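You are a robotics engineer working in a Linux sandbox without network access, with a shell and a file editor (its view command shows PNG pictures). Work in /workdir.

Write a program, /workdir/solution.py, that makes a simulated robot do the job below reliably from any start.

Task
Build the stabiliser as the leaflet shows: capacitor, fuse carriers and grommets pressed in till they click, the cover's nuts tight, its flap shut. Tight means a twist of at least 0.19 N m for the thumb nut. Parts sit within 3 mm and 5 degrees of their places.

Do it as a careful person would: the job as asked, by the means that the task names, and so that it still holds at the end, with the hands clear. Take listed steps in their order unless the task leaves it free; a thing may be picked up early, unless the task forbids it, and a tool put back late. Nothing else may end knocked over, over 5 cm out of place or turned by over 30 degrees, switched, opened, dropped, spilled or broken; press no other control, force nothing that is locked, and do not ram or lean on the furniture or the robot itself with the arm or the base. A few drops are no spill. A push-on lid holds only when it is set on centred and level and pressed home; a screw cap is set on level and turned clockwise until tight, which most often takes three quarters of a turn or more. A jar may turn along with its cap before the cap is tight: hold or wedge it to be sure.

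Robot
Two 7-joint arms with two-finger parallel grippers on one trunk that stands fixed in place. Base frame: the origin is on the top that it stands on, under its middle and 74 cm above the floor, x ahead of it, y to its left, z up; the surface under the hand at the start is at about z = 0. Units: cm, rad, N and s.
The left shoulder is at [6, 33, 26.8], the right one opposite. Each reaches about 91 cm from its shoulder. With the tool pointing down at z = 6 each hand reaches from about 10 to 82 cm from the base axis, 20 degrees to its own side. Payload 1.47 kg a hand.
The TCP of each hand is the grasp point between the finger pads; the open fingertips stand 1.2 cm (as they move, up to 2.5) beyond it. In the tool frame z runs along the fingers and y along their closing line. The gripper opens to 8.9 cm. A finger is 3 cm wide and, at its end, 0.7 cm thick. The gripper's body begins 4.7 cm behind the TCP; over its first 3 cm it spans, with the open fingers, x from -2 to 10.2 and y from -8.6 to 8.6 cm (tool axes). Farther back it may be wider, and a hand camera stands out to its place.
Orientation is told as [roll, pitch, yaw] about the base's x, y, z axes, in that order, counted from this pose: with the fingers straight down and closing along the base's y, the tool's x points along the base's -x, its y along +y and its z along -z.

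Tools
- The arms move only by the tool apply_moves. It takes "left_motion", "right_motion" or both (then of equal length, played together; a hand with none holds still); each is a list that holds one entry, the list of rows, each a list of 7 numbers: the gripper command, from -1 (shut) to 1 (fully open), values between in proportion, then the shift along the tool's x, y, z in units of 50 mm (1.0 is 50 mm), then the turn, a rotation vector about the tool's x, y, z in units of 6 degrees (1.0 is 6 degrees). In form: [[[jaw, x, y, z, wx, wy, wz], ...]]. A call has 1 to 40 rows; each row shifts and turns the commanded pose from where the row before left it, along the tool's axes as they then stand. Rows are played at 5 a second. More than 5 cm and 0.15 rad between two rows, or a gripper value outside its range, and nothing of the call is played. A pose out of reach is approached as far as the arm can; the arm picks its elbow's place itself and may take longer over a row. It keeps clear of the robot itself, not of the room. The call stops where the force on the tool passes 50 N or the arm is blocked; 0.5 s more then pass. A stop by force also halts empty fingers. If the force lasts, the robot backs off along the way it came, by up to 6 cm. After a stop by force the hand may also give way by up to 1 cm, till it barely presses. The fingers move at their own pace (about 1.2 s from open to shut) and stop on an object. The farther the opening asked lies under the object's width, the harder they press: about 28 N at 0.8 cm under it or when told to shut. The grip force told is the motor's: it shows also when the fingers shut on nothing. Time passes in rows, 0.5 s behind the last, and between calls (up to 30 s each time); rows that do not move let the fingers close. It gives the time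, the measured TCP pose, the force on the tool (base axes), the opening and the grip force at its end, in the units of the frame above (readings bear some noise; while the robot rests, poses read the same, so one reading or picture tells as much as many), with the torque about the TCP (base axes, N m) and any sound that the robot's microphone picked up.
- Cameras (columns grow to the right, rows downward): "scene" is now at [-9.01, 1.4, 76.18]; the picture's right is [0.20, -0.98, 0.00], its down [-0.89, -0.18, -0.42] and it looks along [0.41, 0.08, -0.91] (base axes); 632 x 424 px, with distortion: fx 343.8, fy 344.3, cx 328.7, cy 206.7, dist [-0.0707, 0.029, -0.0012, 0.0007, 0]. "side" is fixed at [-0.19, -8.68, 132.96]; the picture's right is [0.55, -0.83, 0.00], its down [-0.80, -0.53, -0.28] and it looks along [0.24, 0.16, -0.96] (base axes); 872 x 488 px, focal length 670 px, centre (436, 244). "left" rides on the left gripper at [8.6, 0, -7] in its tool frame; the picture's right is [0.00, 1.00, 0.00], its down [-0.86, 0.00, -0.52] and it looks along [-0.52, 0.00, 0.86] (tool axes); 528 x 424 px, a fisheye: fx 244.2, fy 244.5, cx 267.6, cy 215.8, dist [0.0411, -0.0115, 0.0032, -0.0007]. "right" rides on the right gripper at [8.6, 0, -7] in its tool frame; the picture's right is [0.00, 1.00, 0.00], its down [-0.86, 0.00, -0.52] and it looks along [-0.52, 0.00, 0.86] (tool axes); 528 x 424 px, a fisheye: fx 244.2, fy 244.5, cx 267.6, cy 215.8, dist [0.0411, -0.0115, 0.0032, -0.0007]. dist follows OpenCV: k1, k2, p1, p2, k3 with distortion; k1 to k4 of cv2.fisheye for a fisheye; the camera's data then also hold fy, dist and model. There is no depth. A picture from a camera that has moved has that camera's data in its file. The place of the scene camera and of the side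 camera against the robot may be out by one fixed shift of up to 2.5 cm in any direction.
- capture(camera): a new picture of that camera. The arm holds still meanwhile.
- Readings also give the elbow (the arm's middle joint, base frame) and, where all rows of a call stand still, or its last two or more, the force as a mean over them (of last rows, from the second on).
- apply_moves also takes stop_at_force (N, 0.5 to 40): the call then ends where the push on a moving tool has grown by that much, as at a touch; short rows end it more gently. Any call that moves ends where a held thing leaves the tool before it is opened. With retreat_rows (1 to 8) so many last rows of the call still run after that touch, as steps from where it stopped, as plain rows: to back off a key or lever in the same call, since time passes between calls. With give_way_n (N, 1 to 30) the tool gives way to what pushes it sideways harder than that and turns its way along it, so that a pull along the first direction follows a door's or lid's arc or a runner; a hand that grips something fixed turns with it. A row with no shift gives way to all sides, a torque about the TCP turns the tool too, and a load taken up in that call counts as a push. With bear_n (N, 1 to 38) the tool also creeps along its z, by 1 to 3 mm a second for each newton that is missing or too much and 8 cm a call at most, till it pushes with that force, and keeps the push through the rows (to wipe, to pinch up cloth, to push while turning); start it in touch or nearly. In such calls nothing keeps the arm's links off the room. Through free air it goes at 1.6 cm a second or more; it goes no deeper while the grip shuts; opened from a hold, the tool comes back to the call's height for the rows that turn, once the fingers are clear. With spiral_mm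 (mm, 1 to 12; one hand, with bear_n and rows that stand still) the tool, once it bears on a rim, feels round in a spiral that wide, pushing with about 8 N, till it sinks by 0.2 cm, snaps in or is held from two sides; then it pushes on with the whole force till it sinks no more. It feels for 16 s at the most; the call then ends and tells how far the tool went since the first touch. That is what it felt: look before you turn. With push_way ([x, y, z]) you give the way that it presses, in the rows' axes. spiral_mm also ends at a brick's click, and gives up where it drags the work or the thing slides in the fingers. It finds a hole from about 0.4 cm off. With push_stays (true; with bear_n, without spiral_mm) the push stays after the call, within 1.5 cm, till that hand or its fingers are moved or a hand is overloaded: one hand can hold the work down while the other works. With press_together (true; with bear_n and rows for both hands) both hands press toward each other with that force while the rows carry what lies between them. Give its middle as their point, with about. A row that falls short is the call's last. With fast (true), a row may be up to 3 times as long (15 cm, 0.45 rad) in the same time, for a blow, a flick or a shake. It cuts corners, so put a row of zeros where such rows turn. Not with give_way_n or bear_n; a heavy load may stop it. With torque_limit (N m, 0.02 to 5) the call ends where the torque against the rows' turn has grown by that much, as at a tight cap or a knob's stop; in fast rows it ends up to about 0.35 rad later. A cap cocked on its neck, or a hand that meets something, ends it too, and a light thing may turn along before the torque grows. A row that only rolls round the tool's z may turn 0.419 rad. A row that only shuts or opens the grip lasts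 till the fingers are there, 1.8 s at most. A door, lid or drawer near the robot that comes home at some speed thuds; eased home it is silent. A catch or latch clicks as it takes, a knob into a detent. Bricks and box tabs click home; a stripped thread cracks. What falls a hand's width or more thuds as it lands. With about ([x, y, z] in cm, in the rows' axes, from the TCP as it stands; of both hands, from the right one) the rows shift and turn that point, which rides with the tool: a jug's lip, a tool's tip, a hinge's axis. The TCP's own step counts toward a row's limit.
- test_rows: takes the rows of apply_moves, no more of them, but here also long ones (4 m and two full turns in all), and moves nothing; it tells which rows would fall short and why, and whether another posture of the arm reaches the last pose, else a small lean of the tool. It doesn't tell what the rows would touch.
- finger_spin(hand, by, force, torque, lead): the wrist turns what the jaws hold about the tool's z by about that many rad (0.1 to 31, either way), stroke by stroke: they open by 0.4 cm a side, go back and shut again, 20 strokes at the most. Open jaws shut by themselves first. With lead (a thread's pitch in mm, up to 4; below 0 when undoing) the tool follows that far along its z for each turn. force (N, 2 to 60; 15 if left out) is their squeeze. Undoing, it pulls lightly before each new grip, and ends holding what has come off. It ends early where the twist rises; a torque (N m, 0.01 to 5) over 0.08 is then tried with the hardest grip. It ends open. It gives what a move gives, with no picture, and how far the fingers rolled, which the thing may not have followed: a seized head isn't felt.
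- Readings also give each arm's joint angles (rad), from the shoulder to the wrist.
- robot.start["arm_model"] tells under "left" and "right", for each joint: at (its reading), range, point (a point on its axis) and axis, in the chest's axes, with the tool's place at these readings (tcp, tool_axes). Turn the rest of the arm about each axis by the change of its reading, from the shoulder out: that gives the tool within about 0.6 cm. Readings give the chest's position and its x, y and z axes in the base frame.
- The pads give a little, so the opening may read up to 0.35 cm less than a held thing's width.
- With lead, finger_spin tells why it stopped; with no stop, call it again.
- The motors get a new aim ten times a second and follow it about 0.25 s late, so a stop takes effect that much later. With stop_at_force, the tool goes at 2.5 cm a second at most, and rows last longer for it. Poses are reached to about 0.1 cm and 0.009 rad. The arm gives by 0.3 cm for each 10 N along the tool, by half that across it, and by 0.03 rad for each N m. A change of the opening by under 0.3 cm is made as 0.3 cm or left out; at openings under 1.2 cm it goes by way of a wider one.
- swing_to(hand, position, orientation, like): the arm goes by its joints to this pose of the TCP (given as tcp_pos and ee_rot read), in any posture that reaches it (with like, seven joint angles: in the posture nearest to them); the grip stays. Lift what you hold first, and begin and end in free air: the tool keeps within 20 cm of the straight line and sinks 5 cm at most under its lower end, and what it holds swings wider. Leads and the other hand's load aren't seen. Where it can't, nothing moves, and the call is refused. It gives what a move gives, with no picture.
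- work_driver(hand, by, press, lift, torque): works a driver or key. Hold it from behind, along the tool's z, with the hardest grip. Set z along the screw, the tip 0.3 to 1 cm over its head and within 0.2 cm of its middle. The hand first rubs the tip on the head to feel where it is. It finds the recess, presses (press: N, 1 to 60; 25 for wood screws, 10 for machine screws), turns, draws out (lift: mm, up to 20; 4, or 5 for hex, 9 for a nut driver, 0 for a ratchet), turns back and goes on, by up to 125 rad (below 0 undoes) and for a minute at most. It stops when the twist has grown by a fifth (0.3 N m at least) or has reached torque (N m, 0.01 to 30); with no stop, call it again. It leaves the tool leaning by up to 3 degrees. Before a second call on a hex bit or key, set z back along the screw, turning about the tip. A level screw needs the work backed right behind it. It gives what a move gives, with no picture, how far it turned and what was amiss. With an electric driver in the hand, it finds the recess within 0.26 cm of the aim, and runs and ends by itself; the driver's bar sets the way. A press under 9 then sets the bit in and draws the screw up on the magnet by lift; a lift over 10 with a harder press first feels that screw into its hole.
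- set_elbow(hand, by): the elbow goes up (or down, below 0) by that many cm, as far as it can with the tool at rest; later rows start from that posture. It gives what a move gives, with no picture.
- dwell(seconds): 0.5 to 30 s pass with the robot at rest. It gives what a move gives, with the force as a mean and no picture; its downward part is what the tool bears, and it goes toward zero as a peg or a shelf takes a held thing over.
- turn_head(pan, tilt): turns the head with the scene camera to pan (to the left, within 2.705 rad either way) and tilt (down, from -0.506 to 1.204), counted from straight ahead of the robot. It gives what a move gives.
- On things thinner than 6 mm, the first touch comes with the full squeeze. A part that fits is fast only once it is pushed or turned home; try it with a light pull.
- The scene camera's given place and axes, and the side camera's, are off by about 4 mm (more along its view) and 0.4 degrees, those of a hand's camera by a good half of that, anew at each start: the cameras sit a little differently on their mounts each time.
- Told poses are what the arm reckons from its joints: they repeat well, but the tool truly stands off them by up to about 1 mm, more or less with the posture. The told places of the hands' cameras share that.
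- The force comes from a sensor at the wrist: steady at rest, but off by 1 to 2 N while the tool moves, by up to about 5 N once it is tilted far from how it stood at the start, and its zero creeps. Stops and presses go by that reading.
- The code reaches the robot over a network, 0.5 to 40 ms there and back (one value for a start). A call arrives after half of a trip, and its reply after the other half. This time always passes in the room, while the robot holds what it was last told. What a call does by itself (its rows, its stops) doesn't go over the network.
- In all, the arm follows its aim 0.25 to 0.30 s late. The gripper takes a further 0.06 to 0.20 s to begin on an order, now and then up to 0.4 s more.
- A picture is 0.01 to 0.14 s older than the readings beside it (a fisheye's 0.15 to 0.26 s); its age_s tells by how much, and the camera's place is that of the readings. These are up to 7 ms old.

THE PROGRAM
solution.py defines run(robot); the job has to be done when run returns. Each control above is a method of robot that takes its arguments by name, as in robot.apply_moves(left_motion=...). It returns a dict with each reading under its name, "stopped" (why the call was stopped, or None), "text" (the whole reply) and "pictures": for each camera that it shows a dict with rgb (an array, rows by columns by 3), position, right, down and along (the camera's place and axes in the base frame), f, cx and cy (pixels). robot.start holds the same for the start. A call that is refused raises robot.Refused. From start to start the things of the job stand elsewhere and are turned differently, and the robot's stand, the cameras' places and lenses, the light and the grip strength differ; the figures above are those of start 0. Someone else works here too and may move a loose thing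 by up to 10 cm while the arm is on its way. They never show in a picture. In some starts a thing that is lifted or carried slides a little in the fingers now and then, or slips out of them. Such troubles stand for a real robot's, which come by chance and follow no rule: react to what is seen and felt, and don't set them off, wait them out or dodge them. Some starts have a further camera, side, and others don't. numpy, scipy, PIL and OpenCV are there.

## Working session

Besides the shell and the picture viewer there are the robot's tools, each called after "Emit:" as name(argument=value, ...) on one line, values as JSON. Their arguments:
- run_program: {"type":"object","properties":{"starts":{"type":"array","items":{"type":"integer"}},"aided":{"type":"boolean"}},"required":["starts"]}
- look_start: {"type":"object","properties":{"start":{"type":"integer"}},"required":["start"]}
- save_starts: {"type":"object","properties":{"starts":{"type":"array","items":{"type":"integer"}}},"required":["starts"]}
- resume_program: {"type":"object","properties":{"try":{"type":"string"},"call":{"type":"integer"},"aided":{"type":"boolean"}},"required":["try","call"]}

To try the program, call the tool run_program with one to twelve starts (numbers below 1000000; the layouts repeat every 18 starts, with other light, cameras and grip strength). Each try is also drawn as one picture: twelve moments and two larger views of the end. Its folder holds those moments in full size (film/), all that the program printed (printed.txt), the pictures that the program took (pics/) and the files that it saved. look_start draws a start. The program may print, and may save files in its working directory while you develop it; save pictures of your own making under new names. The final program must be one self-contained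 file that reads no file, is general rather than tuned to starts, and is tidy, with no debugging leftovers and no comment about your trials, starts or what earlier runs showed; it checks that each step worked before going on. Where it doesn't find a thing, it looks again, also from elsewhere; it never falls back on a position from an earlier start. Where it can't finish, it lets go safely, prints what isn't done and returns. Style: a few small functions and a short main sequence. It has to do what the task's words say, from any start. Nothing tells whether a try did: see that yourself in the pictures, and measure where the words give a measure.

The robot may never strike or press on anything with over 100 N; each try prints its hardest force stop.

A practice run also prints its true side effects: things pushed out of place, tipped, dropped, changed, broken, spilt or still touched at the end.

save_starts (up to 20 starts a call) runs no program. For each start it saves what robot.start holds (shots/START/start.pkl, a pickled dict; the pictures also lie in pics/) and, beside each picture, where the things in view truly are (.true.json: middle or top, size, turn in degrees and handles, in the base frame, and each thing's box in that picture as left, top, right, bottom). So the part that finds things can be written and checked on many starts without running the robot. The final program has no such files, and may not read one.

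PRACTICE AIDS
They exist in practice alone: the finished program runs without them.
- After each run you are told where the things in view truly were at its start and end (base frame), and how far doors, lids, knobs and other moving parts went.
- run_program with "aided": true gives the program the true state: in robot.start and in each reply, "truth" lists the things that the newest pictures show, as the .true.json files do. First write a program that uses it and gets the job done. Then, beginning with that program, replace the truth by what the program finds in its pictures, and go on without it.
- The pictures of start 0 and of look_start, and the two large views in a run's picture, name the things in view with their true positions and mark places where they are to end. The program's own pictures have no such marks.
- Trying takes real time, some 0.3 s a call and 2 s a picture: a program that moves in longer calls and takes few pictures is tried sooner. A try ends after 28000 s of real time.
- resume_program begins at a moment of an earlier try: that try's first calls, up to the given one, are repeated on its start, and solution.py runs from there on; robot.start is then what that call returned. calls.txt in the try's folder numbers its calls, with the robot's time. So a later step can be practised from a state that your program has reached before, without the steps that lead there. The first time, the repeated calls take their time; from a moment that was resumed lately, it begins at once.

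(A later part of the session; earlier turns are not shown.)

```bash
cd /workdir; cat src/h_handle.py; cat src/g_look.py
```

```text
# ---------------------------------------------------------------------------- picking and placing

RISE, PLAY = 7, 1.0
# How far a fit may move a part that is held: if it slides in the fingers, it slides down.
SAG = np.array([0.03, 0.03, 0.4, 0.005, 0.005, 0.005])


def access(arm, tools, opening):
    """Costs and postures for coming straight down to these poses of the tool."""
    cost, joints = np.full(len(tools), np.inf), np.zeros((len(tools), 7))
    balls, gaps = gripper(opening).balls(), np.where((tools[:, 2, 2] < -0.45) & (abs(tools[:, 2, 1]) < 0.3), 3.0, -1)
    for z in (0, 1.5, 4):
        gaps[gaps > 0] = np.minimum(gaps[gaps > 0], arm.room.gap(place(shift(z=z) @ tools[gaps > 0], balls[:, :3]), balls[:, 3]))
    free = gaps > 0
    if free.any():
        joints[free], cost[free] = arm.postures(shift(z=RISE) @ tools[free], tools[free])
    return cost + 3 * np.maximum(0.6 - gaps, 0) + 2 * (1 + tools[:, 2, 2]), joints


def holding_costs(arms, kind, poses):
    """The cost of holding a part at each of the poses, by arm and by way of holding it."""
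    return np.array([[access(arm, chain(poses, kind.turns, grip), width + PLAY)[0].reshape(len(poses), -1).min(1)
                      for width, grip in kind.holds] for arm in arms])


def free_patches(room, kind):
    """Up to three places on the table with room for a part and the fingers, not too near to the robot."""
    patches = FLOOR[40:96:8, 112:212:8].reshape(-1, 3)
    busy = room.height > 0
    busy |= room.unit.kind.solid.distance(place(inv(room.unit.pose), FLOOR + [0, 0, 0.1])) < 1
    space = ndimage.distance_transform_edt(~busy)[40:96:8, 112:212:8].ravel() * CELL
    cramp = np.maximum(26 - np.min([norm(patches[:, :2] - solid.centre[:2], axis=1) for solid in room.fixtures], 0), 0)
    merit, chosen = np.minimum(space, kind.size + 8) - 0.05 * norm(patches - MIDDLE, axis=1) - 0.4 * cramp, []
    for k in np.argsort(-merit):
        if not chosen or space[k] > kind.size + 1 and all(norm(patches[k] - other) > 10 for other in chosen):
            chosen.append(patches[k])
    return shift(*np.transpose(chosen[:3]))


def lowered(part):
    """The pose of a part that lies as this one does, but on the table and over the origin."""
    balls = part.kind.solid.balls()
    return shift(*-part.centre[:2], (balls[:, 3] - place(part.pose, balls[:, :3])[:, 2]).max()) @ part.pose


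def seating_costs(arms, kind, seat):
    return holding_costs(arms, kind, seat[None]) + np.array([kind.fit_cost(grip) for _, grip in kind.holds])[:, None]


def stopovers(arms, part, seat):
    """Poses on the table in which to grip a part anew: by turns as it lies now and in its stands.

    Returns them with the costs of holding it there and of getting it from there to its seat."""
    kind, seating = part.kind, seating_costs(arms, part.kind, seat)
    if np.isinf(seating.min()):
        raise Trouble(f"there is no room to put in the {kind.name}")
    poses = chain(free_patches(arms[0].room, kind), around(8), [lowered(part), *kind.stands])
    staging = holding_costs(arms, kind, poses)
    onward = (staging + seating).min((0, 1))
    for _ in range(2):
        onward = np.minimum(onward, (staging + (staging + onward).min(2, keepdims=True)).min((0, 1)) + 2)
    return poses, staging, onward


def choose(arms, part, seat):
    """The ways to hold a part, cheapest first, each with where to set it down if it cannot go straight to its seat."""
    kind = part.kind
    picking = holding_costs(arms, kind, part.pose[None])
    total, targets = picking + seating_costs(arms, kind, seat), [None]
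    if total.min() > 9:
        poses, staging, onward = stopovers(arms, part, seat)
        total, targets = np.concatenate([total, picking + staging + onward + 2], 2), targets + list(poses)
    ranked = sorted(np.ndindex(total.shape[:2]), key=lambda index: total[index].min())
    return [(total[a, k].min(), arms[a], kind.holds[k], targets[total[a, k].argmin()]) for a, k in ranked[:4] if np.isfinite(total[a, k].min())]


def snatches(arms, part, seat):
    """Ways to get any hold on a part in a tight spot, just to lay it where it is easier to grip.

    The pads have to cover its centre, unless it has long flat sides, and must not close on anything in the case."""
    unit, balls, ways = arms[0].room.unit, part.kind.solid.balls(), []
    points = place(part.pose, balls[:, :3]) - part.centre
    depth, least = (balls[:, 3] - points[:, 2]).max(), -0.7 if part.kind is carrier else 0.15
    poses, _, onward = stopovers(arms, part, seat)
    poses, onward = poses[::len(part.kind.stands) + 1], onward[::len(part.kind.stands) + 1]
    targets = poses[onward <= onward.min() + 4]
    leans = np.array([0, -20, 20, -33, 33, -45, 45])
    slant = np.sin(np.radians(leans))
    tips = chain(shift(z=np.linspace(0.35 - depth, depth - 0.7, 3)), shift([0, -0.6, 0.6, -1.1, 1.1, -1.6, 1.6]),
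                 shift(-0.8 * slant, 0, 1.5 * abs(slant)) @ turn("y", leans))
    for heading, arm in itertools.product(around(24), arms):
        width = 2 * (abs(points @ heading[:3, 1]) + balls[:, 3]).max()
        if width < OPEN - 2 * PLAY:
            tools = chain(shift(*part.centre) @ heading, tips, DOWN @ shift(z=-fingertip(width)))
            inside = place(inv(tools), [part.centre])[:, 0]
            bites = np.array([1.5 - abs(inside[:, 0]), fingertip(width) - inside[:, 2]])
            cost = access(arm, tools, width + PLAY)[0] + np.where(bites > least, 2 * np.maximum(0.8 - bites, 0), np.inf).sum(0)
            pads = gripper(width - 0.6).balls()
            for k in np.flatnonzero(np.isfinite(cost)):
                if (unit.kind.solid.distance(place(inv(unit.pose) @ tools[k], pads[:, :3])) - pads[:, 3]).min() < -0.1:
                    cost[k] = np.inf
            ways.append((cost.min() + width, arm, (width, inv(part.pose) @ tools[cost.argmin()]), targets))
    return sorted(ways, key=lambda way: way[0])[:10]


def approach(part, ways, turns):
    """Brings a hand over a part in the best of the ways to hold it. Returns the arm, the width, the grip and the way's target."""
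    plans = []
    for total, arm, (width, grip), target in ways:
        grips = turns @ grip
        cost, joints = access(arm, part.pose @ grips, width + PLAY)
        plans += [(total + cost[k] - cost.min(), arm, shift(z=RISE) @ part.pose @ grips[k], joints[k], width, grips[k], target)
                  for k in np.argsort(cost)[:3] if np.isfinite(cost[k])]
    _, arm, _, _, *hold = first_of(plans)
    return arm, *hold


def grasp(arm, part, width, grip, exact=True):
    """Comes down on a part and shuts the fingers on it."""
    tool = part.pose @ grip
    arm.line(shift(z=RISE - 2) @ tool, width + PLAY, pause=4)
    if not arm.line(tool, pace=0.6, stop_at_force=8) and (exact or arm.pose[2, 3] > tool[2, 3] + 1):
        raise Trouble("the fingers met something")
    arm.grip(0)
    if abs(arm.width + 0.1 - width) > (0.35 if exact else width - 0.7):
        arm.grip(width + PLAY)
        raise Trouble(f"the fingers missed the {part.kind.name}")
    off = step_of(inv(arm.pose) @ tool) * [1, 0, 1, 0, 1, 0]
    arm.held, arm.source = Thing(part.kind, nudge(off) @ inv(grip)), part


def caught(arm):
    """Whether the held part is a nut that has caught the thread of its stud, as a light pull shows."""
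    if arm.held.kind is not nut:
        return False
    arm.line(shift(z=0.6) @ arm.pose, pace=0.1, pause=3)
    pull = arm.tare[2] - arm.force[2]
    if pull > 3:
        arm.line(shift(z=-0.6) @ arm.pose, pace=0.1)
    return pull > 3


def pick(arms, part, views, seat):
    """Picks up a part. Returns the arm, and where to set the part down if it has to be gripped anew."""
    room, kind = arms[0].room, part.kind
    exact = kind is cover or not (room.in_case(part.centre) or room.setbacks == 4)
    try:
        arm, width, grip, target = approach(part, choose(arms, part, seat) if exact else [], kind.turns)
    except NoWay:
        exact = False
        arm, width, grip, target = approach(part, snatches(arms, part, seat), around(1))
    arm.grip(max(arm.width, width + PLAY))
    view = arm.picture().expect(room.unit)
    in_sight = view.read(view.clear, view.project(part.centre[None])) & ~room.hides(part.centre, origin(view.pose[None]))
    if in_sight[0] and shows([view], part) < 0.15:
        raise Trouble(f"the {kind.name} has moved")
    pose = refine(kind, part.pose, [view] + views, LOOSE if part.raised else FLAT)[0] if exact else part.pose
    grasp(arm, Thing(kind, pose), width, grip, exact)
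    if not exact and caught(arm):
        release(arm)
        raise Trouble("the nut is on its stud")
    for view in room.views:
        view.blank(kind.solid, pose, 0.4)
    arm.line(shift(z=RISE) @ arm.pose, pace=1.2)
    return arm, target


def carry(arm, poses, height, aside=0):
    """Carries the held part to a height over the handiest of these poses, which it returns.

    If there is room it stays so far aside, so that the camera sees past the part."""
    cost, hand, plans = access(arm, poses @ inv(arm.held.pose), arm.width + PLAY)[0], arm.hand(), []
    best = np.argsort(cost)[:6]
    tools = poses[best] @ inv(arm.held.pose)
    back = -tools[:, :2, 0] / norm(tools[:, :2, 0], axis=1, keepdims=True)
    for away in {aside, 0.6 * aside, 0}:
        goals = shift(*(away * back).T, height) @ tools
        joints, more = arm.postures(goals, shift(z=RISE) @ tools, tools)
        more[arm.room.gap(place(goals, hand[:, :3]), hand[:, 3]) < 0.3] = np.inf
        plans += zip(cost[best] + 0.3 * more + aside - away, [arm] * 6, goals, joints, poses[best])
    return first_of(plans)[4]


def check_hold(arm):
    """Takes a picture and makes up for it if the held part has slid in the fingers. Returns that view, with the part blanked out."""
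    view, held = arm.picture(), arm.held
    pose = arm.pose @ held.pose
    seen, share, _ = refine(held.kind, pose, [view], SAG, reaches=(9, 6, 3, 2))
    if share > 0.6:
        held.pose = inv(arm.pose) @ shift(z=seen[2, 3] - pose[2, 3]) @ pose
    elif share < 0.5 and held.kind is carrier and arm.room.setbacks < 2:
        raise Trouble("the fuse carrier sits askew in the fingers")
    view.blank(held.kind.solid, arm.pose @ held.pose, 0.4)
    return view


def release(arm):
    arm.held = None
    arm.grip(arm.width + PLAY)
    arm.line(shift(z=RISE + 2) @ arm.pose, pace=1.5)


def set_down(arm, poses):
    """Sets the held part down in one of these poses. Returns where its centre then is."""
    kind = arm.held.kind
    pose = carry(arm, chain(poses, kind.turns), RISE)
    arm.line(shift(z=1.5) @ pose @ inv(arm.held.pose), pace=0.6, stop_at_force=6)
    arm.line(shift(z=-2.2) @ arm.pose, pace=0.15, stop_at_force=3)
    release(arm)
    arm.room.mark(kind.solid, pose)
    return Thing(kind, pose).centre


def fetch(arms, kind, seat):
    """Gets a part of this kind into one of the hands, held so that it can go into its seat. Returns that arm."""
    spot = None
    for _ in range(7):
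        arm, target = pick(arms, *find(arms, kind, spot), arms[0].room.unit.pose @ seat)
        if target is None:
            return arm
        spot = set_down(arm, target)
    raise Trouble(f"no grip suits the {kind.name}")


def bear(arm, force, track, **options):
    """Presses straight down with a steady force while the tool follows a track of offsets."""
    rows = [[-1, *step.tolist(), 0, 0, 0] for step in np.diff(track, axis=0) @ arm.pose[:3, :3] / 5]
    arm.take(arm.robot.apply_moves(**{arm.side + "_motion": [rows]}, bear_n=force, push_way=(-arm.pose[2, :3]).tolist(), **options))


def feel(arm, goal):
    """Lowers the held part towards its goal and, if it rests on a rim, bears down and then feels round. Tells whether it sank in there.

    A grommet cannot circle once it straddles the wall, so it is rubbed first across the wall and then along it."""
    (rim, drop, force), axes = arm.held.kind.entry, arm.room.unit.pose[:3]
    zigzag = np.interp(np.arange(37), [0, 9, 27, 36], [0, 1, -1, 0])
    arm.line(shift(z=rim + 0.6) @ goal, pace=0.4, pause=3, stop_at_force=6)
    arm.line(shift(z=rim - drop - 0.5) @ goal, pace=0.1, stop_at_force=force)
    for search in ({}, {"spiral_mm": 4}, {"spiral_mm": 4}):
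        short = arm.pose[2, 3] - goal[2, 3]
        if short < rim - drop:
            break
        if arm.held.kind is grommet:
            bear(arm, 5, np.outer(zigzag, 0.2 * axes[:, 1] if short > rim - 0.2 else 0.35 * axes[:, 0]))
        else:
            bear(arm, 9, np.zeros((9, 3)), **search)
    return arm.pose[2, 3] - goal[2, 3] < rim - drop and norm(arm.pose[:2, 3] - goal[:2, 3]) < 0.6


def offer(arm, seat):
    """Starts the held part into its seat. Returns the height that the tool has when the part is home."""
    unit, kind = arm.room.unit, arm.held.kind
    seat = inv(unit.pose) @ carry(arm, unit.pose @ seat @ kind.turns, RISE + 2, 0.5 * kind.size + 1)
    post = arm.pose
    for _ in range(3):
        locate(unit, [check_hold(arm)])
        goal = unit.pose @ seat @ inv(arm.held.pose)
        arm.line(shift(z=RISE + 2) @ goal)
        if feel(arm, goal) or caught(arm):
            return goal[2, 3]
        arm.line(shift(z=goal[2, 3] + RISE + 2 - arm.pose[2, 3]) @ arm.pose, pace=0.6)
        arm.line(post)
    raise Trouble(f"the {kind.name} does not go in")
# ---------------------------------------------------------------------------- looking and finding

SURVEY = {"left": [(28, 10), (40, 34), (22, 28), (12, 10), (42, 8)],
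          "right": [(28, -12), (44, -20), (46, -44), (28, -42), (12, -16)]}
# How far a fit may shift and turn things, and a camera on its mount.
FLAT = np.array([1, 1, 0.002, 0.0002, 0.0002, 0.3])
LOOSE = np.array([1, 1, 0.7, 0.1, 0.1, 0.3])
MOUNT = np.array([0.2, 0.2, 0.3, 0.004, 0.004, 0.004])


def wake(robot):
    """Finds the walls with the head camera and chooses where each arm waits."""
    room = Room()
    arms = [Arm(robot, side, room) for side in ("left", "right")]
    arms[0].other, arms[1].other = arms[::-1]
    robot.turn_head(pan=-0.6, tilt=1.05)
    room.find_walls([View(reply["pictures"]["scene"]) for reply in (robot.start, robot.capture(camera="scene"))], 2.5)
    for arm in arms:
        arm.line(shift(z=max(35 - arm.pose[2, 3], 0)) @ arm.pose, OPEN)
        arm.home = arm.joints
    for arm in arms:
        places = shift(arm.points[0, 0] + np.array([[20], [28]]), arm.points[0, 1] * np.array([1, 1.25]), 50)
        joints, cost = arm.postures(chain(places, around(8), DOWN))
        arm.home = joints[cost.argmin()]
    return arms


def first_of(plans):
    """Carries out the cheapest plan that works. A plan is a cost, an arm, a goal, a posture and whatever else."""
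    plans = [plan for plan in plans if np.isfinite(plan[0])]
    costs = np.array([plan[0] + 2 * plan[1].room.whim() for plan in plans])
    for _ in plans[:12]:
        plan = plans[costs.argmin()]
        with contextlib.suppress(NoWay):
            plan[1].travel(*plan[2:4])
            return plan
        costs += [np.inf if other is plan else (other[1] is plan[1]) / (0.3 + norm(other[3] - plan[3])) for other in plans]
    raise NoWay("no arm can get there")


def look(arms, point, distances=(19, 25, 32), pitches=(0, 12, 23, 34, 45), apart=()):
    """Takes a picture of a point in plain sight: from above, or else from a side unlike those of the views in apart."""
    room, plans = arms[0].room, []
    turned = chain(around(12), turn("y", np.array(pitches)), DOWN)
    sight = (turned @ arms[0].eye @ turn("x", 8))[:, :3, 2]
    sameness = 2 * norm(sight[:, :2], axis=1) * (not apart)
    for view in apart:
        swing = np.arccos(np.clip(sight @ (point - origin(view.pose)) / norm(point - origin(view.pose)), -1, 1))
        roll = np.arccos(np.clip(turned[:, :3, 1] @ view.tool[:3, 1], -1, 1))
        sameness += 4 * np.maximum(0, 0.7 - swing) + 2 * np.maximum(0, 1.5 - roll) - 6 * sight[:, 2] / len(apart)
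    for arm, distance in itertools.product(arms, distances):
        eyes, hand = point - distance * sight, arm.hand()
        goals = shift(*(eyes - origin(turned @ arm.eye)).T) @ turned
        free = np.flatnonzero(room.gap(place(goals, hand[:, :3]), hand[:, 3]) > 1.5)
        if len(free):
            joints, cost = arm.postures(goals[free])
            cost += 0.12 * distance + 3 * room.hides(point, eyes[free]) + sameness[free] + 1.5 * (not arm.other.parked)
            plans += [(cost[k], arm, goals[free[k]], joints[k]) for k in np.argsort(cost)[:4]]
    view = first_of(plans)[1].picture()
    room.carve(view)
    return view


def candidates(room, kind, views, places):
    """How well and where the views show loose things of a kind near these places."""
    for spot in places:
        _, quality, pose = match(kind, best_views(kind, views, spot), spot)[0]
        centre = Thing(kind, pose).centre
        if quality > 0.18 and (kind is cover or not room.in_case(centre)):
            yield quality, centre


def flush_edge(pose, view):
    """A standing grommet's true pose, told from above: its top edge is flush, while the others have a dark groove."""
    def tone(x, y):
        return view.read(view.colour[..., :3], view.project(origin(pose @ shift(x, y, 2.4)))).mean(0) * [1, 3, 3]
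    along = np.linspace(-0.5, 0.5, 7)
    middle = min((tone(along, y) for y in (-0.07, 0, 0.07)), key=lambda colour: colour[0])
    if min(tone(along, y)[0] for y in (-0.42, 0.42)) < middle[0] + 0.14:
        return pose
    top = min((-1, 1), key=lambda end: norm(tone(end * np.array([0.95, 1.05]), 0) - middle))
    return pose @ shift(z=1.2) @ turn("y", 90 * top) @ shift(z=-1.2)


def examine(kind, views, spot):
    """Fits a thing closely: flat on the table unless it clearly lies on something."""
    flat, raised = match(kind, views, spot), match(kind, views, spot, np.arange(0.5, 7 if kind is cover else 3))
    perched = kind is cover or kind is carrier and flat[0][2][2, 2] > 0.9 or raised[0][0] > 1.15 * flat[0][0]
    matches = raised if perched else flat
    fits = [(quality, *refine(kind, pose, views, LOOSE if perched else FLAT))
            for score, quality, pose in matches if score >= 0.85 * matches[0][0]]
    quality, pose, share, _ = max(fits, key=lambda fit: fit[2], default=(0, None, 0, None))
    if quality + share > 0.92:
        return Thing(kind, flush_edge(pose, views[0]) if kind is grommet and pose[2, 2] > 0.7 else pose, perched)


def search_table(arms, kind, spot):
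    """Looks for a part near a spot, from two sides. Returns it, or None, and the views."""
    room, distances = arms[0].room, np.array([17, 23, 30]) + 0.7 * kind.size
    views = [look(arms, spot, distances).expect(room.unit)]
    seen = candidates(room, kind, views, [spot, *(other for other in spots(kind, views, 4) if norm(other - spot) < 12)])
    spot = min(seen, key=lambda sight: norm(sight[1] - spot) - 20 * sight[0], default=(0, spot))[1]
    views.append(look(arms, spot, distances, apart=views).expect(room.unit))
    thing = examine(kind, views, spot)
    return (thing if thing and (kind is cover or not room.in_case(thing.centre)) else None), views


def locate(unit, views):
    """Corrects the pose of the case from pictures."""
    pose, share, _ = refine(unit.kind, unit.pose, views, FLAT, reaches=(9, 6, 3, 2, 2))
    if share < 0.45:
        raise Trouble("the case is not where it was")
    unit.pose = pose


def look_inside(arms):
    """Takes pictures of both halves of the case, and corrects its pose from them."""
    unit = arms[0].room.unit
    views = [look(arms, point, (20, 26)) for point in place(unit.pose, [[-5, 0, 4], [5, 0, 4]])]
    locate(unit, views)
    return views


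def search_case(arms, kind):
    """Looks for a part that has fallen into the case or on to it. Returns it, or None, and the views."""
    room, unit = arms[0].room, arms[0].room.unit
    views = [view.expect(unit) for view in look_inside(arms)]
    for view, (other, seat) in itertools.product(views, room.seated.values()):
        if other is kind:
            view.blank(kind.solid, unit.pose @ seat, 0.3)
    fits = [match(kind, views, spot, ground=unit)[0] for view in views for spot in strays(kind, view)]
    _, quality, pose = max(fits, key=lambda fit: fit[0] * max(fit[1], 0), default=(0, 0, None))
    return (Thing(kind, pose, True) if quality > 0.3 else None), views


def find(arms, kind, near=None):
    """Finds a loose part: near a given spot, or where the survey hints at one, or in the case.

    After a setback the case is searched first, as a part that fell into it may be in the way of its twin."""
    room = arms[0].room
    leads = [(1, near)] if near is not None else list(candidates(room, kind, room.views, spots(kind, room.views, 6)))
    merits = np.array([quality - 0.08 * rank + 0.3 * room.whim() for rank, (quality, _) in enumerate(leads)])
    searches = [functools.partial(search_table, arms, kind, leads[k][1]) for k in np.argsort(-merits)[:3]]
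    if kind is not cover:
        searches.insert(0 if room.setbacks % 2 and near is None else (merits > 0.4).sum() or 1, functools.partial(search_case, arms, kind))
    for search in searches:
        with contextlib.suppress(NoWay):
            thing, views = search()
            if thing:
                room.clear(kind.solid, thing.pose, 0.9)
                return thing, views
    raise Trouble(f"no {kind.name} is to be seen")


def survey(arms):
    """Maps the table from above with both hand cameras, and finds the case on it. After setbacks it looks farther afield."""
    room, views = arms[0].room, []
    kind = room.unit.kind if room.unit else case
    for arm in arms:
        for point in np.array(SURVEY[arm.side]):
            x, y = point + 0.5 * room.whim() * (point - MIDDLE[:2])
            with contextlib.suppress(NoWay):
                views.append(look([arm], np.array([x, max(y, room.right + 12), 0]), (34, 44), (23, 38)))
    room.find_walls(views, 0.5)
    room.redraw(views)
    guesses = [Thing(kind, match(kind, best_views(kind, views, spot), spot)[0][2]) for spot in spots(kind, views, 3)]
    fits = [refine(kind, guess.pose, best_views(kind, views, guess.centre), FLAT) for guess in [*guesses, room.unit] if guess]
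    pose, share, _ = max(fits, key=lambda fit: fit[1], default=(None, 0, None))
    if share > 0.33:
        room.unit = Thing(kind, pose)
    if not room.unit:
        raise Trouble("the case is nowhere to be seen")
    room.clear(kind.solid, room.unit.pose, 1.3)
    for solid in room.fixtures:
        room.clear(solid, np.eye(4), 1)
    for view in views:
        view.expect(room.unit)


def calibrate(arm):
    """Finds how the hand's camera sits on its mount, by looking at the case from three sides."""
    unit, views = arm.room.unit, []
    for _ in range(3):
        views.append(look([arm], unit.centre, (24, 30, 38), apart=views))
    pose, share, mount = refine(unit.kind, unit.pose, views, FLAT, mount=MOUNT, reaches=(8, 6, 3, 2, 2))
    if share < 0.55:
        raise Trouble("the case is not where it was")
    unit.pose, arm.mount, arm.calibrated = pose, arm.mount @ mount, True
```

```bash
cd /workdir; cat src/f_arm.py; cat src/e_room.py
```

```text
# ---------------------------------------------------------------------------- the arms

OPEN = 8.9
# The right arm stretched upright, from its shoulder: link, the two ends of a rod, and its radius with a margin.
LINKS = [(0, (0, 0, -10), (0, 0, -2), 7), (2, (0, 7, 0), (0, 7, 11.5), 6.8), (2, (0, 0, 2), (0, 0, 23), 5.8),
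         (3, (2, 1, 26), (5.2, 2, 29.3), 6), (4, (5.2, -7, 29.3), (-2.5, -7, 37.5), 7),
         (4, (-2.5, 0, 37.5), (-2.5, 0, 49), 5.7), (5, (-2.5, -4, 54), (-2.5, -5.5, 63.5), 6),
         (6, (-2.5, 2, 63.5), (-10.1, 0, 61), 5.5), (6, (-10.1, 0, 64), (-10.1, 0, 71), 5.5)]
SEEDS = [(swivel, lean) for swivel in (0, -0.6, 0.6, -1.2, 1.2) for lean in (-0.5, 0.5)]


class Arm:
    """One arm: its kinematics, its clearances and its motions."""

    def __init__(self, robot, side, room):
        self.robot, self.side, self.room, self.other = robot, side, room, None
        model, chest = robot.start["arm_model"][side], np.array(robot.start["chest position"])
        self.zero, self.limits = np.array(model["at"]), np.array(model["range"])
        self.points = np.array(model["point"]) + chest
        self.axes = np.array(model["axis"]) / norm(model["axis"], axis=1, keepdims=True)
        self.twists = np.zeros((7, 4, 4))
        self.twists[:, :3, :3] = np.cross(np.eye(3), self.axes[:, None])
        self.twists[:, :3, 3] = np.cross(self.points, self.axes)
        self.tool = shift(*(model["tcp"] + chest))
        self.tool[:3, :3] = Rotation.from_matrix(np.transpose(model["tool_axes"])).as_matrix()
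        self.sense = np.sign(self.axes[0, 2])
        rods = [(link, point * [1, self.sense, 1] + self.points[0], radius) for link, a, b, radius in LINKS
                for point in np.linspace(a, b, int(norm(np.subtract(a, b)) / 5) + 2)]
        self.link, centres, self.radii = map(np.array, zip(*rods))
        self.centres = place(inv(self.frames(np.zeros(7))[self.link]), centres[:, None])
        self.held, self.source, self.width, self.tare = None, None, 0, np.zeros(3)
        self.take(robot.start)
        self.opening, self.home = self.width, self.joints
        room.fixtures.append(Solid(disc("white", *self.points[0, :2], 6.5, (0, 1.5)), disc("white", *self.points[0, :2], 5.2, (0, 20))))
        self.eye, self.mount, self.calibrated = inv(self.pose) @ View(robot.start["pictures"][side]).told, np.eye(4), False

    def take(self, reply):
        self.reply = reply
        self.room.heard += " ".join(line for line in reply["text"].splitlines() if "heard" in line)
        self.pose = shift(*reply[self.side + "_tcp_pos"]) @ DOWN
        self.pose[:3, :3] = Rotation.from_euler("xyz", reply[self.side + "_ee_rot"]).as_matrix() @ DOWN[:3, :3]
        self.joints = np.array(reply[self.side + "_joint angles"])
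        before, self.width, self.force = self.width, reply[self.side + "_gripper_width"], np.array(reply[self.side + "_force"])
        if self.held and (self.width < (0.6 if before >= 0.6 else 0.1) or "left the tool" in reply["text"]):
            self.held = self.held if 0.1 < self.width < 0.6 else None
            raise Trouble("the part slipped")

    def frames(self, joints):
        """How each link is displaced at these joint angles."""
        frames = [np.broadcast_to(np.eye(4), joints.shape[:-1] + (4, 4))]
        for twist, angle in zip(self.twists, np.moveaxis(joints - self.zero, -1, 0)[..., None, None]):
            frames.append(frames[-1] @ (np.eye(4) + np.sin(angle) * twist + (1 - np.cos(angle)) * (twist @ twist)))
        return np.stack(frames, -3)

    def solve(self, goals, joints, rounds=25):
        """The joint angles nearest to the given ones that reach the goals, and whether they do."""
        for _ in range(rounds):
            frames = self.frames(joints)
            tool = frames[:, 7] @ self.tool
            axes = (frames[:, :7, :3, :3] @ self.axes[..., None])[..., 0]
            levers = origin(tool)[:, None] - place(frames[:, :7], self.points[:, None])[:, :, 0]
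            jacobian = np.concatenate([np.cross(axes, levers) / 30, axes], -1)
            spin = step_of(goals @ inv(tool))[:, 3:]
            error = np.hstack([(origin(goals) - origin(tool)) / 30, spin])
            step = (jacobian @ np.linalg.solve(np.swapaxes(jacobian, 1, 2) @ jacobian + 1e-3 * np.eye(6), error[..., None]))[..., 0]
            joints = joints + step / np.maximum(1, 2.5 * abs(step).max(1, keepdims=True))
        return joints, norm(error, axis=1) < 0.004

    def slack(self, joints):
        return np.minimum(joints - self.limits[:, 0], self.limits[:, 1] - joints).min(-1)

    def body(self, joints):
        return place(self.frames(joints)[..., self.link, :, :], self.centres)[..., 0, :]

    def hand(self):
        """Balls that fill the gripper and what it holds, in the tool's frame."""
        balls = gripper(max(self.width, 0)).balls()
        if self.held:
            load = self.held.kind.rough.balls(0.5)
            balls = np.vstack([balls, np.c_[place(self.held.pose, load[:, :3]), load[:, 3]]])
        return balls

    def gap(self, joints, hand=None):
        """The clearance of the arm in these postures: as things stand if the hand is given, else with the other arm at home."""
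        if len(joints) > 200:
            return np.concatenate([self.gap(half, hand) for half in np.array_split(joints, 2)])
        balls = gripper(4.0).balls(1.5) if hand is None else hand
        body, tips = self.body(joints), place(self.frames(joints)[:, 7] @ self.tool, balls[:, :3])
        centres, radii = np.concatenate([body, tips], 1), np.r_[self.radii, balls[:, 3]]
        outer, inner = np.r_[self.link >= 6, np.ones(len(balls), bool)], self.link <= 2
        other, palm = self.other, gripper(OPEN).balls(3)
        posture = other.home if hand is None else other.joints
        theirs = np.vstack([other.body(posture), place(other.frames(posture)[7] @ other.tool, palm[:, :3])])
        gaps = [self.room.gap(body[:, ~inner], self.radii[~inner]), (self.room.wall_distance(body) - self.radii).min(1),
                between(centres, radii, theirs[None], np.r_[other.radii, palm[:, 3]] + 1),
                between(centres[:, outer], radii[outer], body[:, inner], self.radii[inner])]
        return np.min(gaps + ([] if hand is None else [self.room.gap(tips, balls[:, 3])]), 0)

    def rate(self, joints, reached):
        """How awkward these postures are; infinite where they will not do."""
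        cost = np.full(len(joints), np.inf)
        good = reached & (self.slack(joints) > 0.12)
        if good.any():
            gap, joints = self.gap(joints[good]), joints[good]
            cost[good] = (np.where(gap > 0, 0.4 * (3 - gap), np.inf) + 0.4 * abs(joints[:, 2]) + 0.15 * abs(joints[:, 4])
                          + 3 * np.maximum(0.5 - self.slack(joints), 0) + 3 * np.maximum(0.5 - joints[:, [3, 5]].min(1), 0)
                          + np.maximum(-0.9 - joints[:, 1], 0) + 5 * np.maximum(abs(joints[:, 0] + joints[:, 2]) - 1.6, 0))
        return cost

    def postures(self, *stages):
        """For each series of poses the best posture to begin it in, and its cost."""
        wrist = place(stages[0], [[0, 0, -25]])[:, 0] - self.points[0]
        bearing = np.arctan2(wrist[:, 1], wrist[:, 0])
        roll = bearing - np.arctan2(stages[0][:, 1, 1], stages[0][:, 0, 1]) - np.pi / 2
        seeds = np.zeros((len(SEEDS), len(wrist), 7)) + [0, 0, 0, 1.8, 0, 1.4, 0]
        for seed, (swivel, lean) in zip(seeds, SEEDS):
            seed[:, 0], seed[:, 1], seed[:, 2], seed[:, 6] = self.sense * bearing + swivel, lean, -swivel, self.sense * roll
        first, reached = self.solve(np.tile(stages[0], (len(SEEDS), 1, 1)), seeds.reshape(-1, 7))
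        joints = first = (first + np.pi) % (2 * np.pi) - np.pi
        cost = self.rate(first, reached)
        for stage in stages[1:]:
            joints, reached = self.solve(np.tile(stage, (len(SEEDS), 1, 1)), joints, 8)
            cost = np.maximum(cost, self.rate(joints, reached & np.isfinite(cost)))
        cost = (cost + 0.1 * norm(first - self.joints, axis=1)).reshape(len(SEEDS), -1)
        return first.reshape(seeds.shape)[cost.argmin(0), np.arange(len(wrist))], cost.min(0)

    def passable(self, start, end):
        """Whether the arm can swing straight between two postures."""
        share = np.linspace(0, 1, int(abs(end - start).max() / 0.06) + 3)[:, None]
        path = start + share * (end - start)
        gaps, track = self.gap(path, self.hand()), origin(self.frames(path)[:, 7] @ self.tool)
        straight = track[0] + share * (track[-1] - track[0])
        return (gaps.min() > min(1.2, gaps[0] - 0.15, max(gaps[-1], 0) - 0.15)
                and norm(track - straight, axis=1).max() < 17 and track[:, 2].min() > straight[:, 2].min() - 4)

    def web(self, end):
        """Free postures around the way to a given one, the two ends first, and the cost of swinging between any two."""
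        ends, random = np.array([self.joints, end]), self.room.random
        tools = self.frames(ends)[:, 7] @ self.tool
        anchors = np.vstack([self.solve(away @ tools, ends)[0] for away in shift([0, 0, 0, 0, 8, 16], 0, [0, 4, 10, 18, 3, 8])] + [self.home])
        (first, second), (share, scale) = random.choice(anchors, (2, 600)), random.random((2, 600, 1))
        scatter = scale * random.normal(size=(600, 7)) * [0.5, 0.4, 0.5, 0.4, 0.3, 0.4, 0.3]
        nodes = np.vstack([anchors, first + share * (second - first) + scatter])
        gaps, costs = self.gap(nodes, self.hand()), self.rate(nodes, True)
        gaps[:2], costs[:2] = 3, 0
        usable = np.flatnonzero((gaps > 0.3) & (costs < 2.8))[:300]
        nodes, tolls = nodes[usable], 0.1 + np.maximum(1.5 - gaps[usable], 0) + 0.05 * costs[usable]
        return nodes, (nodes[:, None] - nodes) ** 2 @ [1, 1, 0.6, 0.6, 0.2, 0.3, 0.05] + tolls[:, None] + tolls

    def routes(self, end):
        """Series of postures that lead to the given one through free air."""
        if self.passable(self.joints, end):
            yield [end]
        for _ in range(2):
            yield from self.detours(*self.web(end), end)

    def detours(self, nodes, costs, end):
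        costs[0, 1] = costs[1, 0] = 0
        passable = functools.cache(lambda a, b: self.passable(nodes[a], nodes[b]))
        for _ in range(150):
            onward, way = dijkstra(costs, indices=1, return_predecessors=True)[1], [0]
            while onward[way[-1]] >= 0:
                way.append(onward[way[-1]])
            blocked = [stage for stage in zip(way, way[1:]) if not passable(*stage)]
            if way[-1] == 1 and not blocked:
                stops, blocked = way[:2], [way[:2]]
                for node in way[2:]:
                    stops = stops[:-1 if costs[stops[-2], node] and passable(stops[-2], node) else None] + [node]
                yield [*nodes[stops[1:-1]], end]
            for a, b in blocked:
                costs[a, b] = costs[b, a] = 0

    def swing(self, joints, pose=None):
        """Swings straight to a posture. Tells whether the robot agreed to."""
        pose = self.frames(joints)[7] @ self.tool if pose is None else pose
        angles = Rotation.from_matrix((pose @ DOWN)[:3, :3]).as_euler("xyz")
        try:
            self.take(self.robot.swing_to(hand=self.side, position=origin(pose).tolist(),
                                          orientation=angles.tolist(), like=joints.tolist()))
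        except self.robot.Refused:
            return False
        return True

    @property
    def parked(self):
        return abs(self.joints - self.home).max() < 0.25

    def park(self):
        if not self.parked:
            with contextlib.suppress(NoWay):
                self.travel(None, self.home)

    def travel(self, goal, joints):
        """Swings to a pose, in the given posture. Where the arm meets something it goes back a stage."""
        if joints is not self.home:
            self.other.park()
        routes = self.routes(joints)
        for _ in range(8):
            for via in next(routes, []):
                before = self.joints
                if not self.swing(via, goal if via is joints else None):
                    break
                if self.reply["stopped"]:
                    self.room.give_way(self.body(self.joints), self.radii)
                    self.swing(before)
                    raise NoWay("the arm met something")
                routes = self.routes(joints)
                if norm(self.body(self.joints) - self.body(via), axis=1).max() > 4:
                    break
                if via is joints:
                    return
        raise NoWay("the arm finds no free way")

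    def line(self, goal, opening=None, pace=2.5, pause=1, **options):
        """Moves the tool straight to a pose, by pace cm a row. Tells whether it got there unhindered."""
        self.opening = self.opening if opening is None else opening
        step = step_of(inv(self.pose) @ goal)
        count = int(min(max(norm(step[:3]) / pace, 25 * norm(step[3:]) / pace), 36)) + 1
        shifts = Rotation.from_rotvec(np.arange(count)[:, None] / count * step[3:]).inv().apply(step[:3] / count)
        jaw = float(np.clip(2 * self.opening / OPEN - 1, -1, 1))
        rows = [[jaw, *(row / 5).tolist(), *(np.degrees(step[3:]) / count / 6).tolist()] for row in shifts]
        self.take(self.robot.apply_moves(**{self.side + "_motion": [rows + [[jaw] + [0] * 6] * pause]}, **options))
        return not self.reply["stopped"] and "out of reach" not in self.reply["text"]

    def grip(self, opening):
        self.opening = opening
        row = [float(np.clip(2 * opening / OPEN - 1, -1, 1))] + [0] * 6
        self.take(self.robot.apply_moves(**{self.side + "_motion": [[row] * 3]}))

    def picture(self):
        """Lets the arm come to rest, as a picture is a little older than its readings, and takes one."""
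        self.take(self.robot.dwell(seconds=0.5))
        self.tare = self.force
        return View(self.robot.capture(camera=self.side)["pictures"][self.side], self.pose, self.width, self.mount)


def between(centres, radii, others, other_radii):
    """The least gap between two sets of balls."""
    squares = (centres ** 2).sum(-1)[..., None] + (others ** 2).sum(-1)[:, None] - 2 * centres @ np.swapaxes(others, 1, 2)
    return (np.sqrt(abs(squares)) - radii[:, None] - other_radii).min((1, 2))
# ---------------------------------------------------------------------------- the room

CELL, MIDDLE = 0.5, np.array([30, 0, 0])
FLOOR = np.stack(np.meshgrid(np.arange(-3, 72, CELL), np.arange(-80, 80, CELL), [0.0], indexing="ij"), -1)[:, :, 0]
LEVELS = np.array([0.3, 1, 1.7, 2.5, 3.5, 4.7, 6, 7.5, 9, 12, 15, 18, 21, 24, 28])
MAST = Solid(disc("black", 0, 0, 6, (0, 2)), box("black", (-4, 5), span(0, 4), (0, 12)),
             box("black", (-6, 3), span(0, 3), (0, 70)), box("black", (-16, 0), span(0, 9), (66, 90)))


def crease(views, along, across, axis):
    """The first place across at which a dark line runs over the green: the foot of a wall, or None."""
    grid = np.zeros((len(across), len(along), 3))
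    grid[..., axis], grid[..., 1 - axis] = across[:, None], along
    dips = []
    for view in views:
        pixels = view.project(grid)
        light = np.where(view.read((view.colour[..., 1] > -0.12) & view.clear, pixels), view.read(view.colour[..., 0], pixels), np.nan)
        dips.append(np.roll(light, 5, 0) + np.roll(light, -5, 0) - 2 * light)
    dips = np.ma.masked_invalid(np.hstack(dips)[5:-5])
    depth = np.where(dips.count(1) > 20, np.ma.median(dips, 1).filled(0), 0)
    first = np.argmax(depth > 0.3)
    return across[5 + first + depth[first:first + 8].argmax()] if depth[first] > 0.3 else None


def footprint(solid, pose):
    """How far each cell of the floor is from lying under a shape, and the height of the shape."""
    near = norm(FLOOR - place(pose, [solid.centre]) * [1, 1, 0], axis=-1) < norm(solid.corners[0] - solid.centre) + 3
    top, distance = min(place(pose, solid.corners)[:, 2].max(), 13), np.full(near.shape, np.inf)
    columns = FLOOR[near][:, None] + np.outer(np.arange(0.5, top, 0.5), [0, 0, 1])
    distance[near] = solid.distance(place(inv(pose), columns)).min(1)
    return distance, top


class Room:
    """What the arms have to keep clear of: walls, known things, and a height map of all the rest."""

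    def __init__(self):
        self.right, self.back = -99.0, 99.0
        self.fixtures, self.unit, self.seated, self.heard = [MAST], None, {}, ""
        self.setbacks, self.random = 0, np.random.default_rng(0)
        self.redraw([])

    def whim(self):
        """A random cost that grows with the setbacks, so that a choice that failed is not simply repeated."""
        return self.random.random() * min(self.setbacks, 3) / 3

    def redraw(self, views):
        """Starts the height map afresh from these views."""
        self.views = views
        self.free = np.zeros(FLOOR.shape[:2] + LEVELS.shape, bool)
        self.carve(*views)

    def join(self, name, kind, seat):
        """Counts a seated part as part of the case. The cover leaves a new view of the table behind."""
        self.unit.kind = self.unit.kind.joined(kind, seat)
        self.seated[name], self.heard = (kind, seat), ""
        if kind is cover:
            self.views = []

    def find_walls(self, views, doubt):
        right = crease(views, np.arange(-2, 65, 0.5), np.arange(-40, -100, -0.4), 1)
        back = crease(views, np.arange(-70, -25, 0.5), np.arange(55, 100, 0.4), 0)
        self.right = self.right if right is None else right + doubt
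        self.back = self.back if back is None else back - doubt

    def carve(self, *views):
        """Frees the space through which the views see bare table."""
        for view in views:
            bare = ndimage.binary_erosion(view.green)
            for k, z in enumerate(LEVELS):
                self.free[..., k] |= view.read(bare, view.project(FLOOR + [0, 0, z]))
        self.index()

    def clear(self, solid, pose, margin):
        """Takes a thing of known shape out of the height map."""
        distance, top = footprint(solid, pose)
        self.free[ndimage.binary_fill_holes(distance < margin)] = True
        self.free[(distance < 4) & (self.height <= 2.5 * top)] |= LEVELS >= max(top - 1.5, 6)
        self.index()

    def mark(self, solid, pose):
        """Puts a thing of known shape into the height map."""
        distance, top = footprint(solid, pose)
        self.free[distance < 0.3] &= LEVELS > top
        self.index()

    def index(self):
        """Works out the heights, without lone specks, and a tree of their surface."""
        self.height = ndimage.grey_opening(np.where(self.free.any(2), LEVELS[self.free.argmax(2)], LEVELS[-1]) * ~self.free[..., 0], 2)
        lower = ndimage.minimum_filter(self.height, 3)
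        skin = [FLOOR[(self.height >= z) & (lower < z) | (self.height == z)] + [0, 0, z] for z in LEVELS]
        self.tree = cKDTree(np.vstack(skin + [[[0, 0, -9]]]))

    def wall_distance(self, centres):
        return np.minimum(centres[..., 1] - self.right, self.back - centres[..., 0])

    def give_way(self, centres, radii):
        """Takes the side wall to be nearer than thought if an arm was stopped close to it."""
        reach = (centres[:, 1] - radii).min()
        if reach < self.right + 5:
            self.right = max(self.right, reach) + 1.5

    def gap(self, centres, radii):
        """The least clearance of each set of balls, up to 3 cm."""
        near = np.minimum(np.minimum(centres[..., 2], self.wall_distance(centres)), radii + 3)
        low = centres[..., 2] - radii < LEVELS[-1] + 3
        near[low] = np.minimum(near[low], self.tree.query(centres[low], distance_upper_bound=radii.max() + 3)[0])
        for solid, pose in [(solid, np.eye(4)) for solid in self.fixtures] + ([(self.unit.kind.solid, self.unit.pose)] if self.unit else []):
            local = place(inv(pose), centres)
            close = norm(np.maximum(abs(local - solid.centre) - solid.corners[-1] + solid.centre, 0), axis=-1) < near
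            if close.any():
                near[close] = np.minimum(near[close], solid.distance(local[close]))
        return (near - radii).min(-1)

    def hides(self, point, eyes):
        """Whether something stands between a point and each of the eyes."""
        ways = (eyes - point) / norm(eyes - point, axis=1, keepdims=True)
        points = point + ways[:, None] * np.arange(1, 18, 0.5)[:, None]
        hidden = self.gap(points[:, 10:], np.array([0.5])) < 0
        if self.unit and not self.in_case(point):
            hidden |= self.unit.kind.solid.distance(place(inv(self.unit.pose), points[:, 4:])).min(1) < 1
        return hidden

    def in_case(self, point):
        """Whether a point is within the outline of the case."""
        return (abs(place(inv(self.unit.pose), [point])[0, :2]) < [10.9, 5.3]).all()
```

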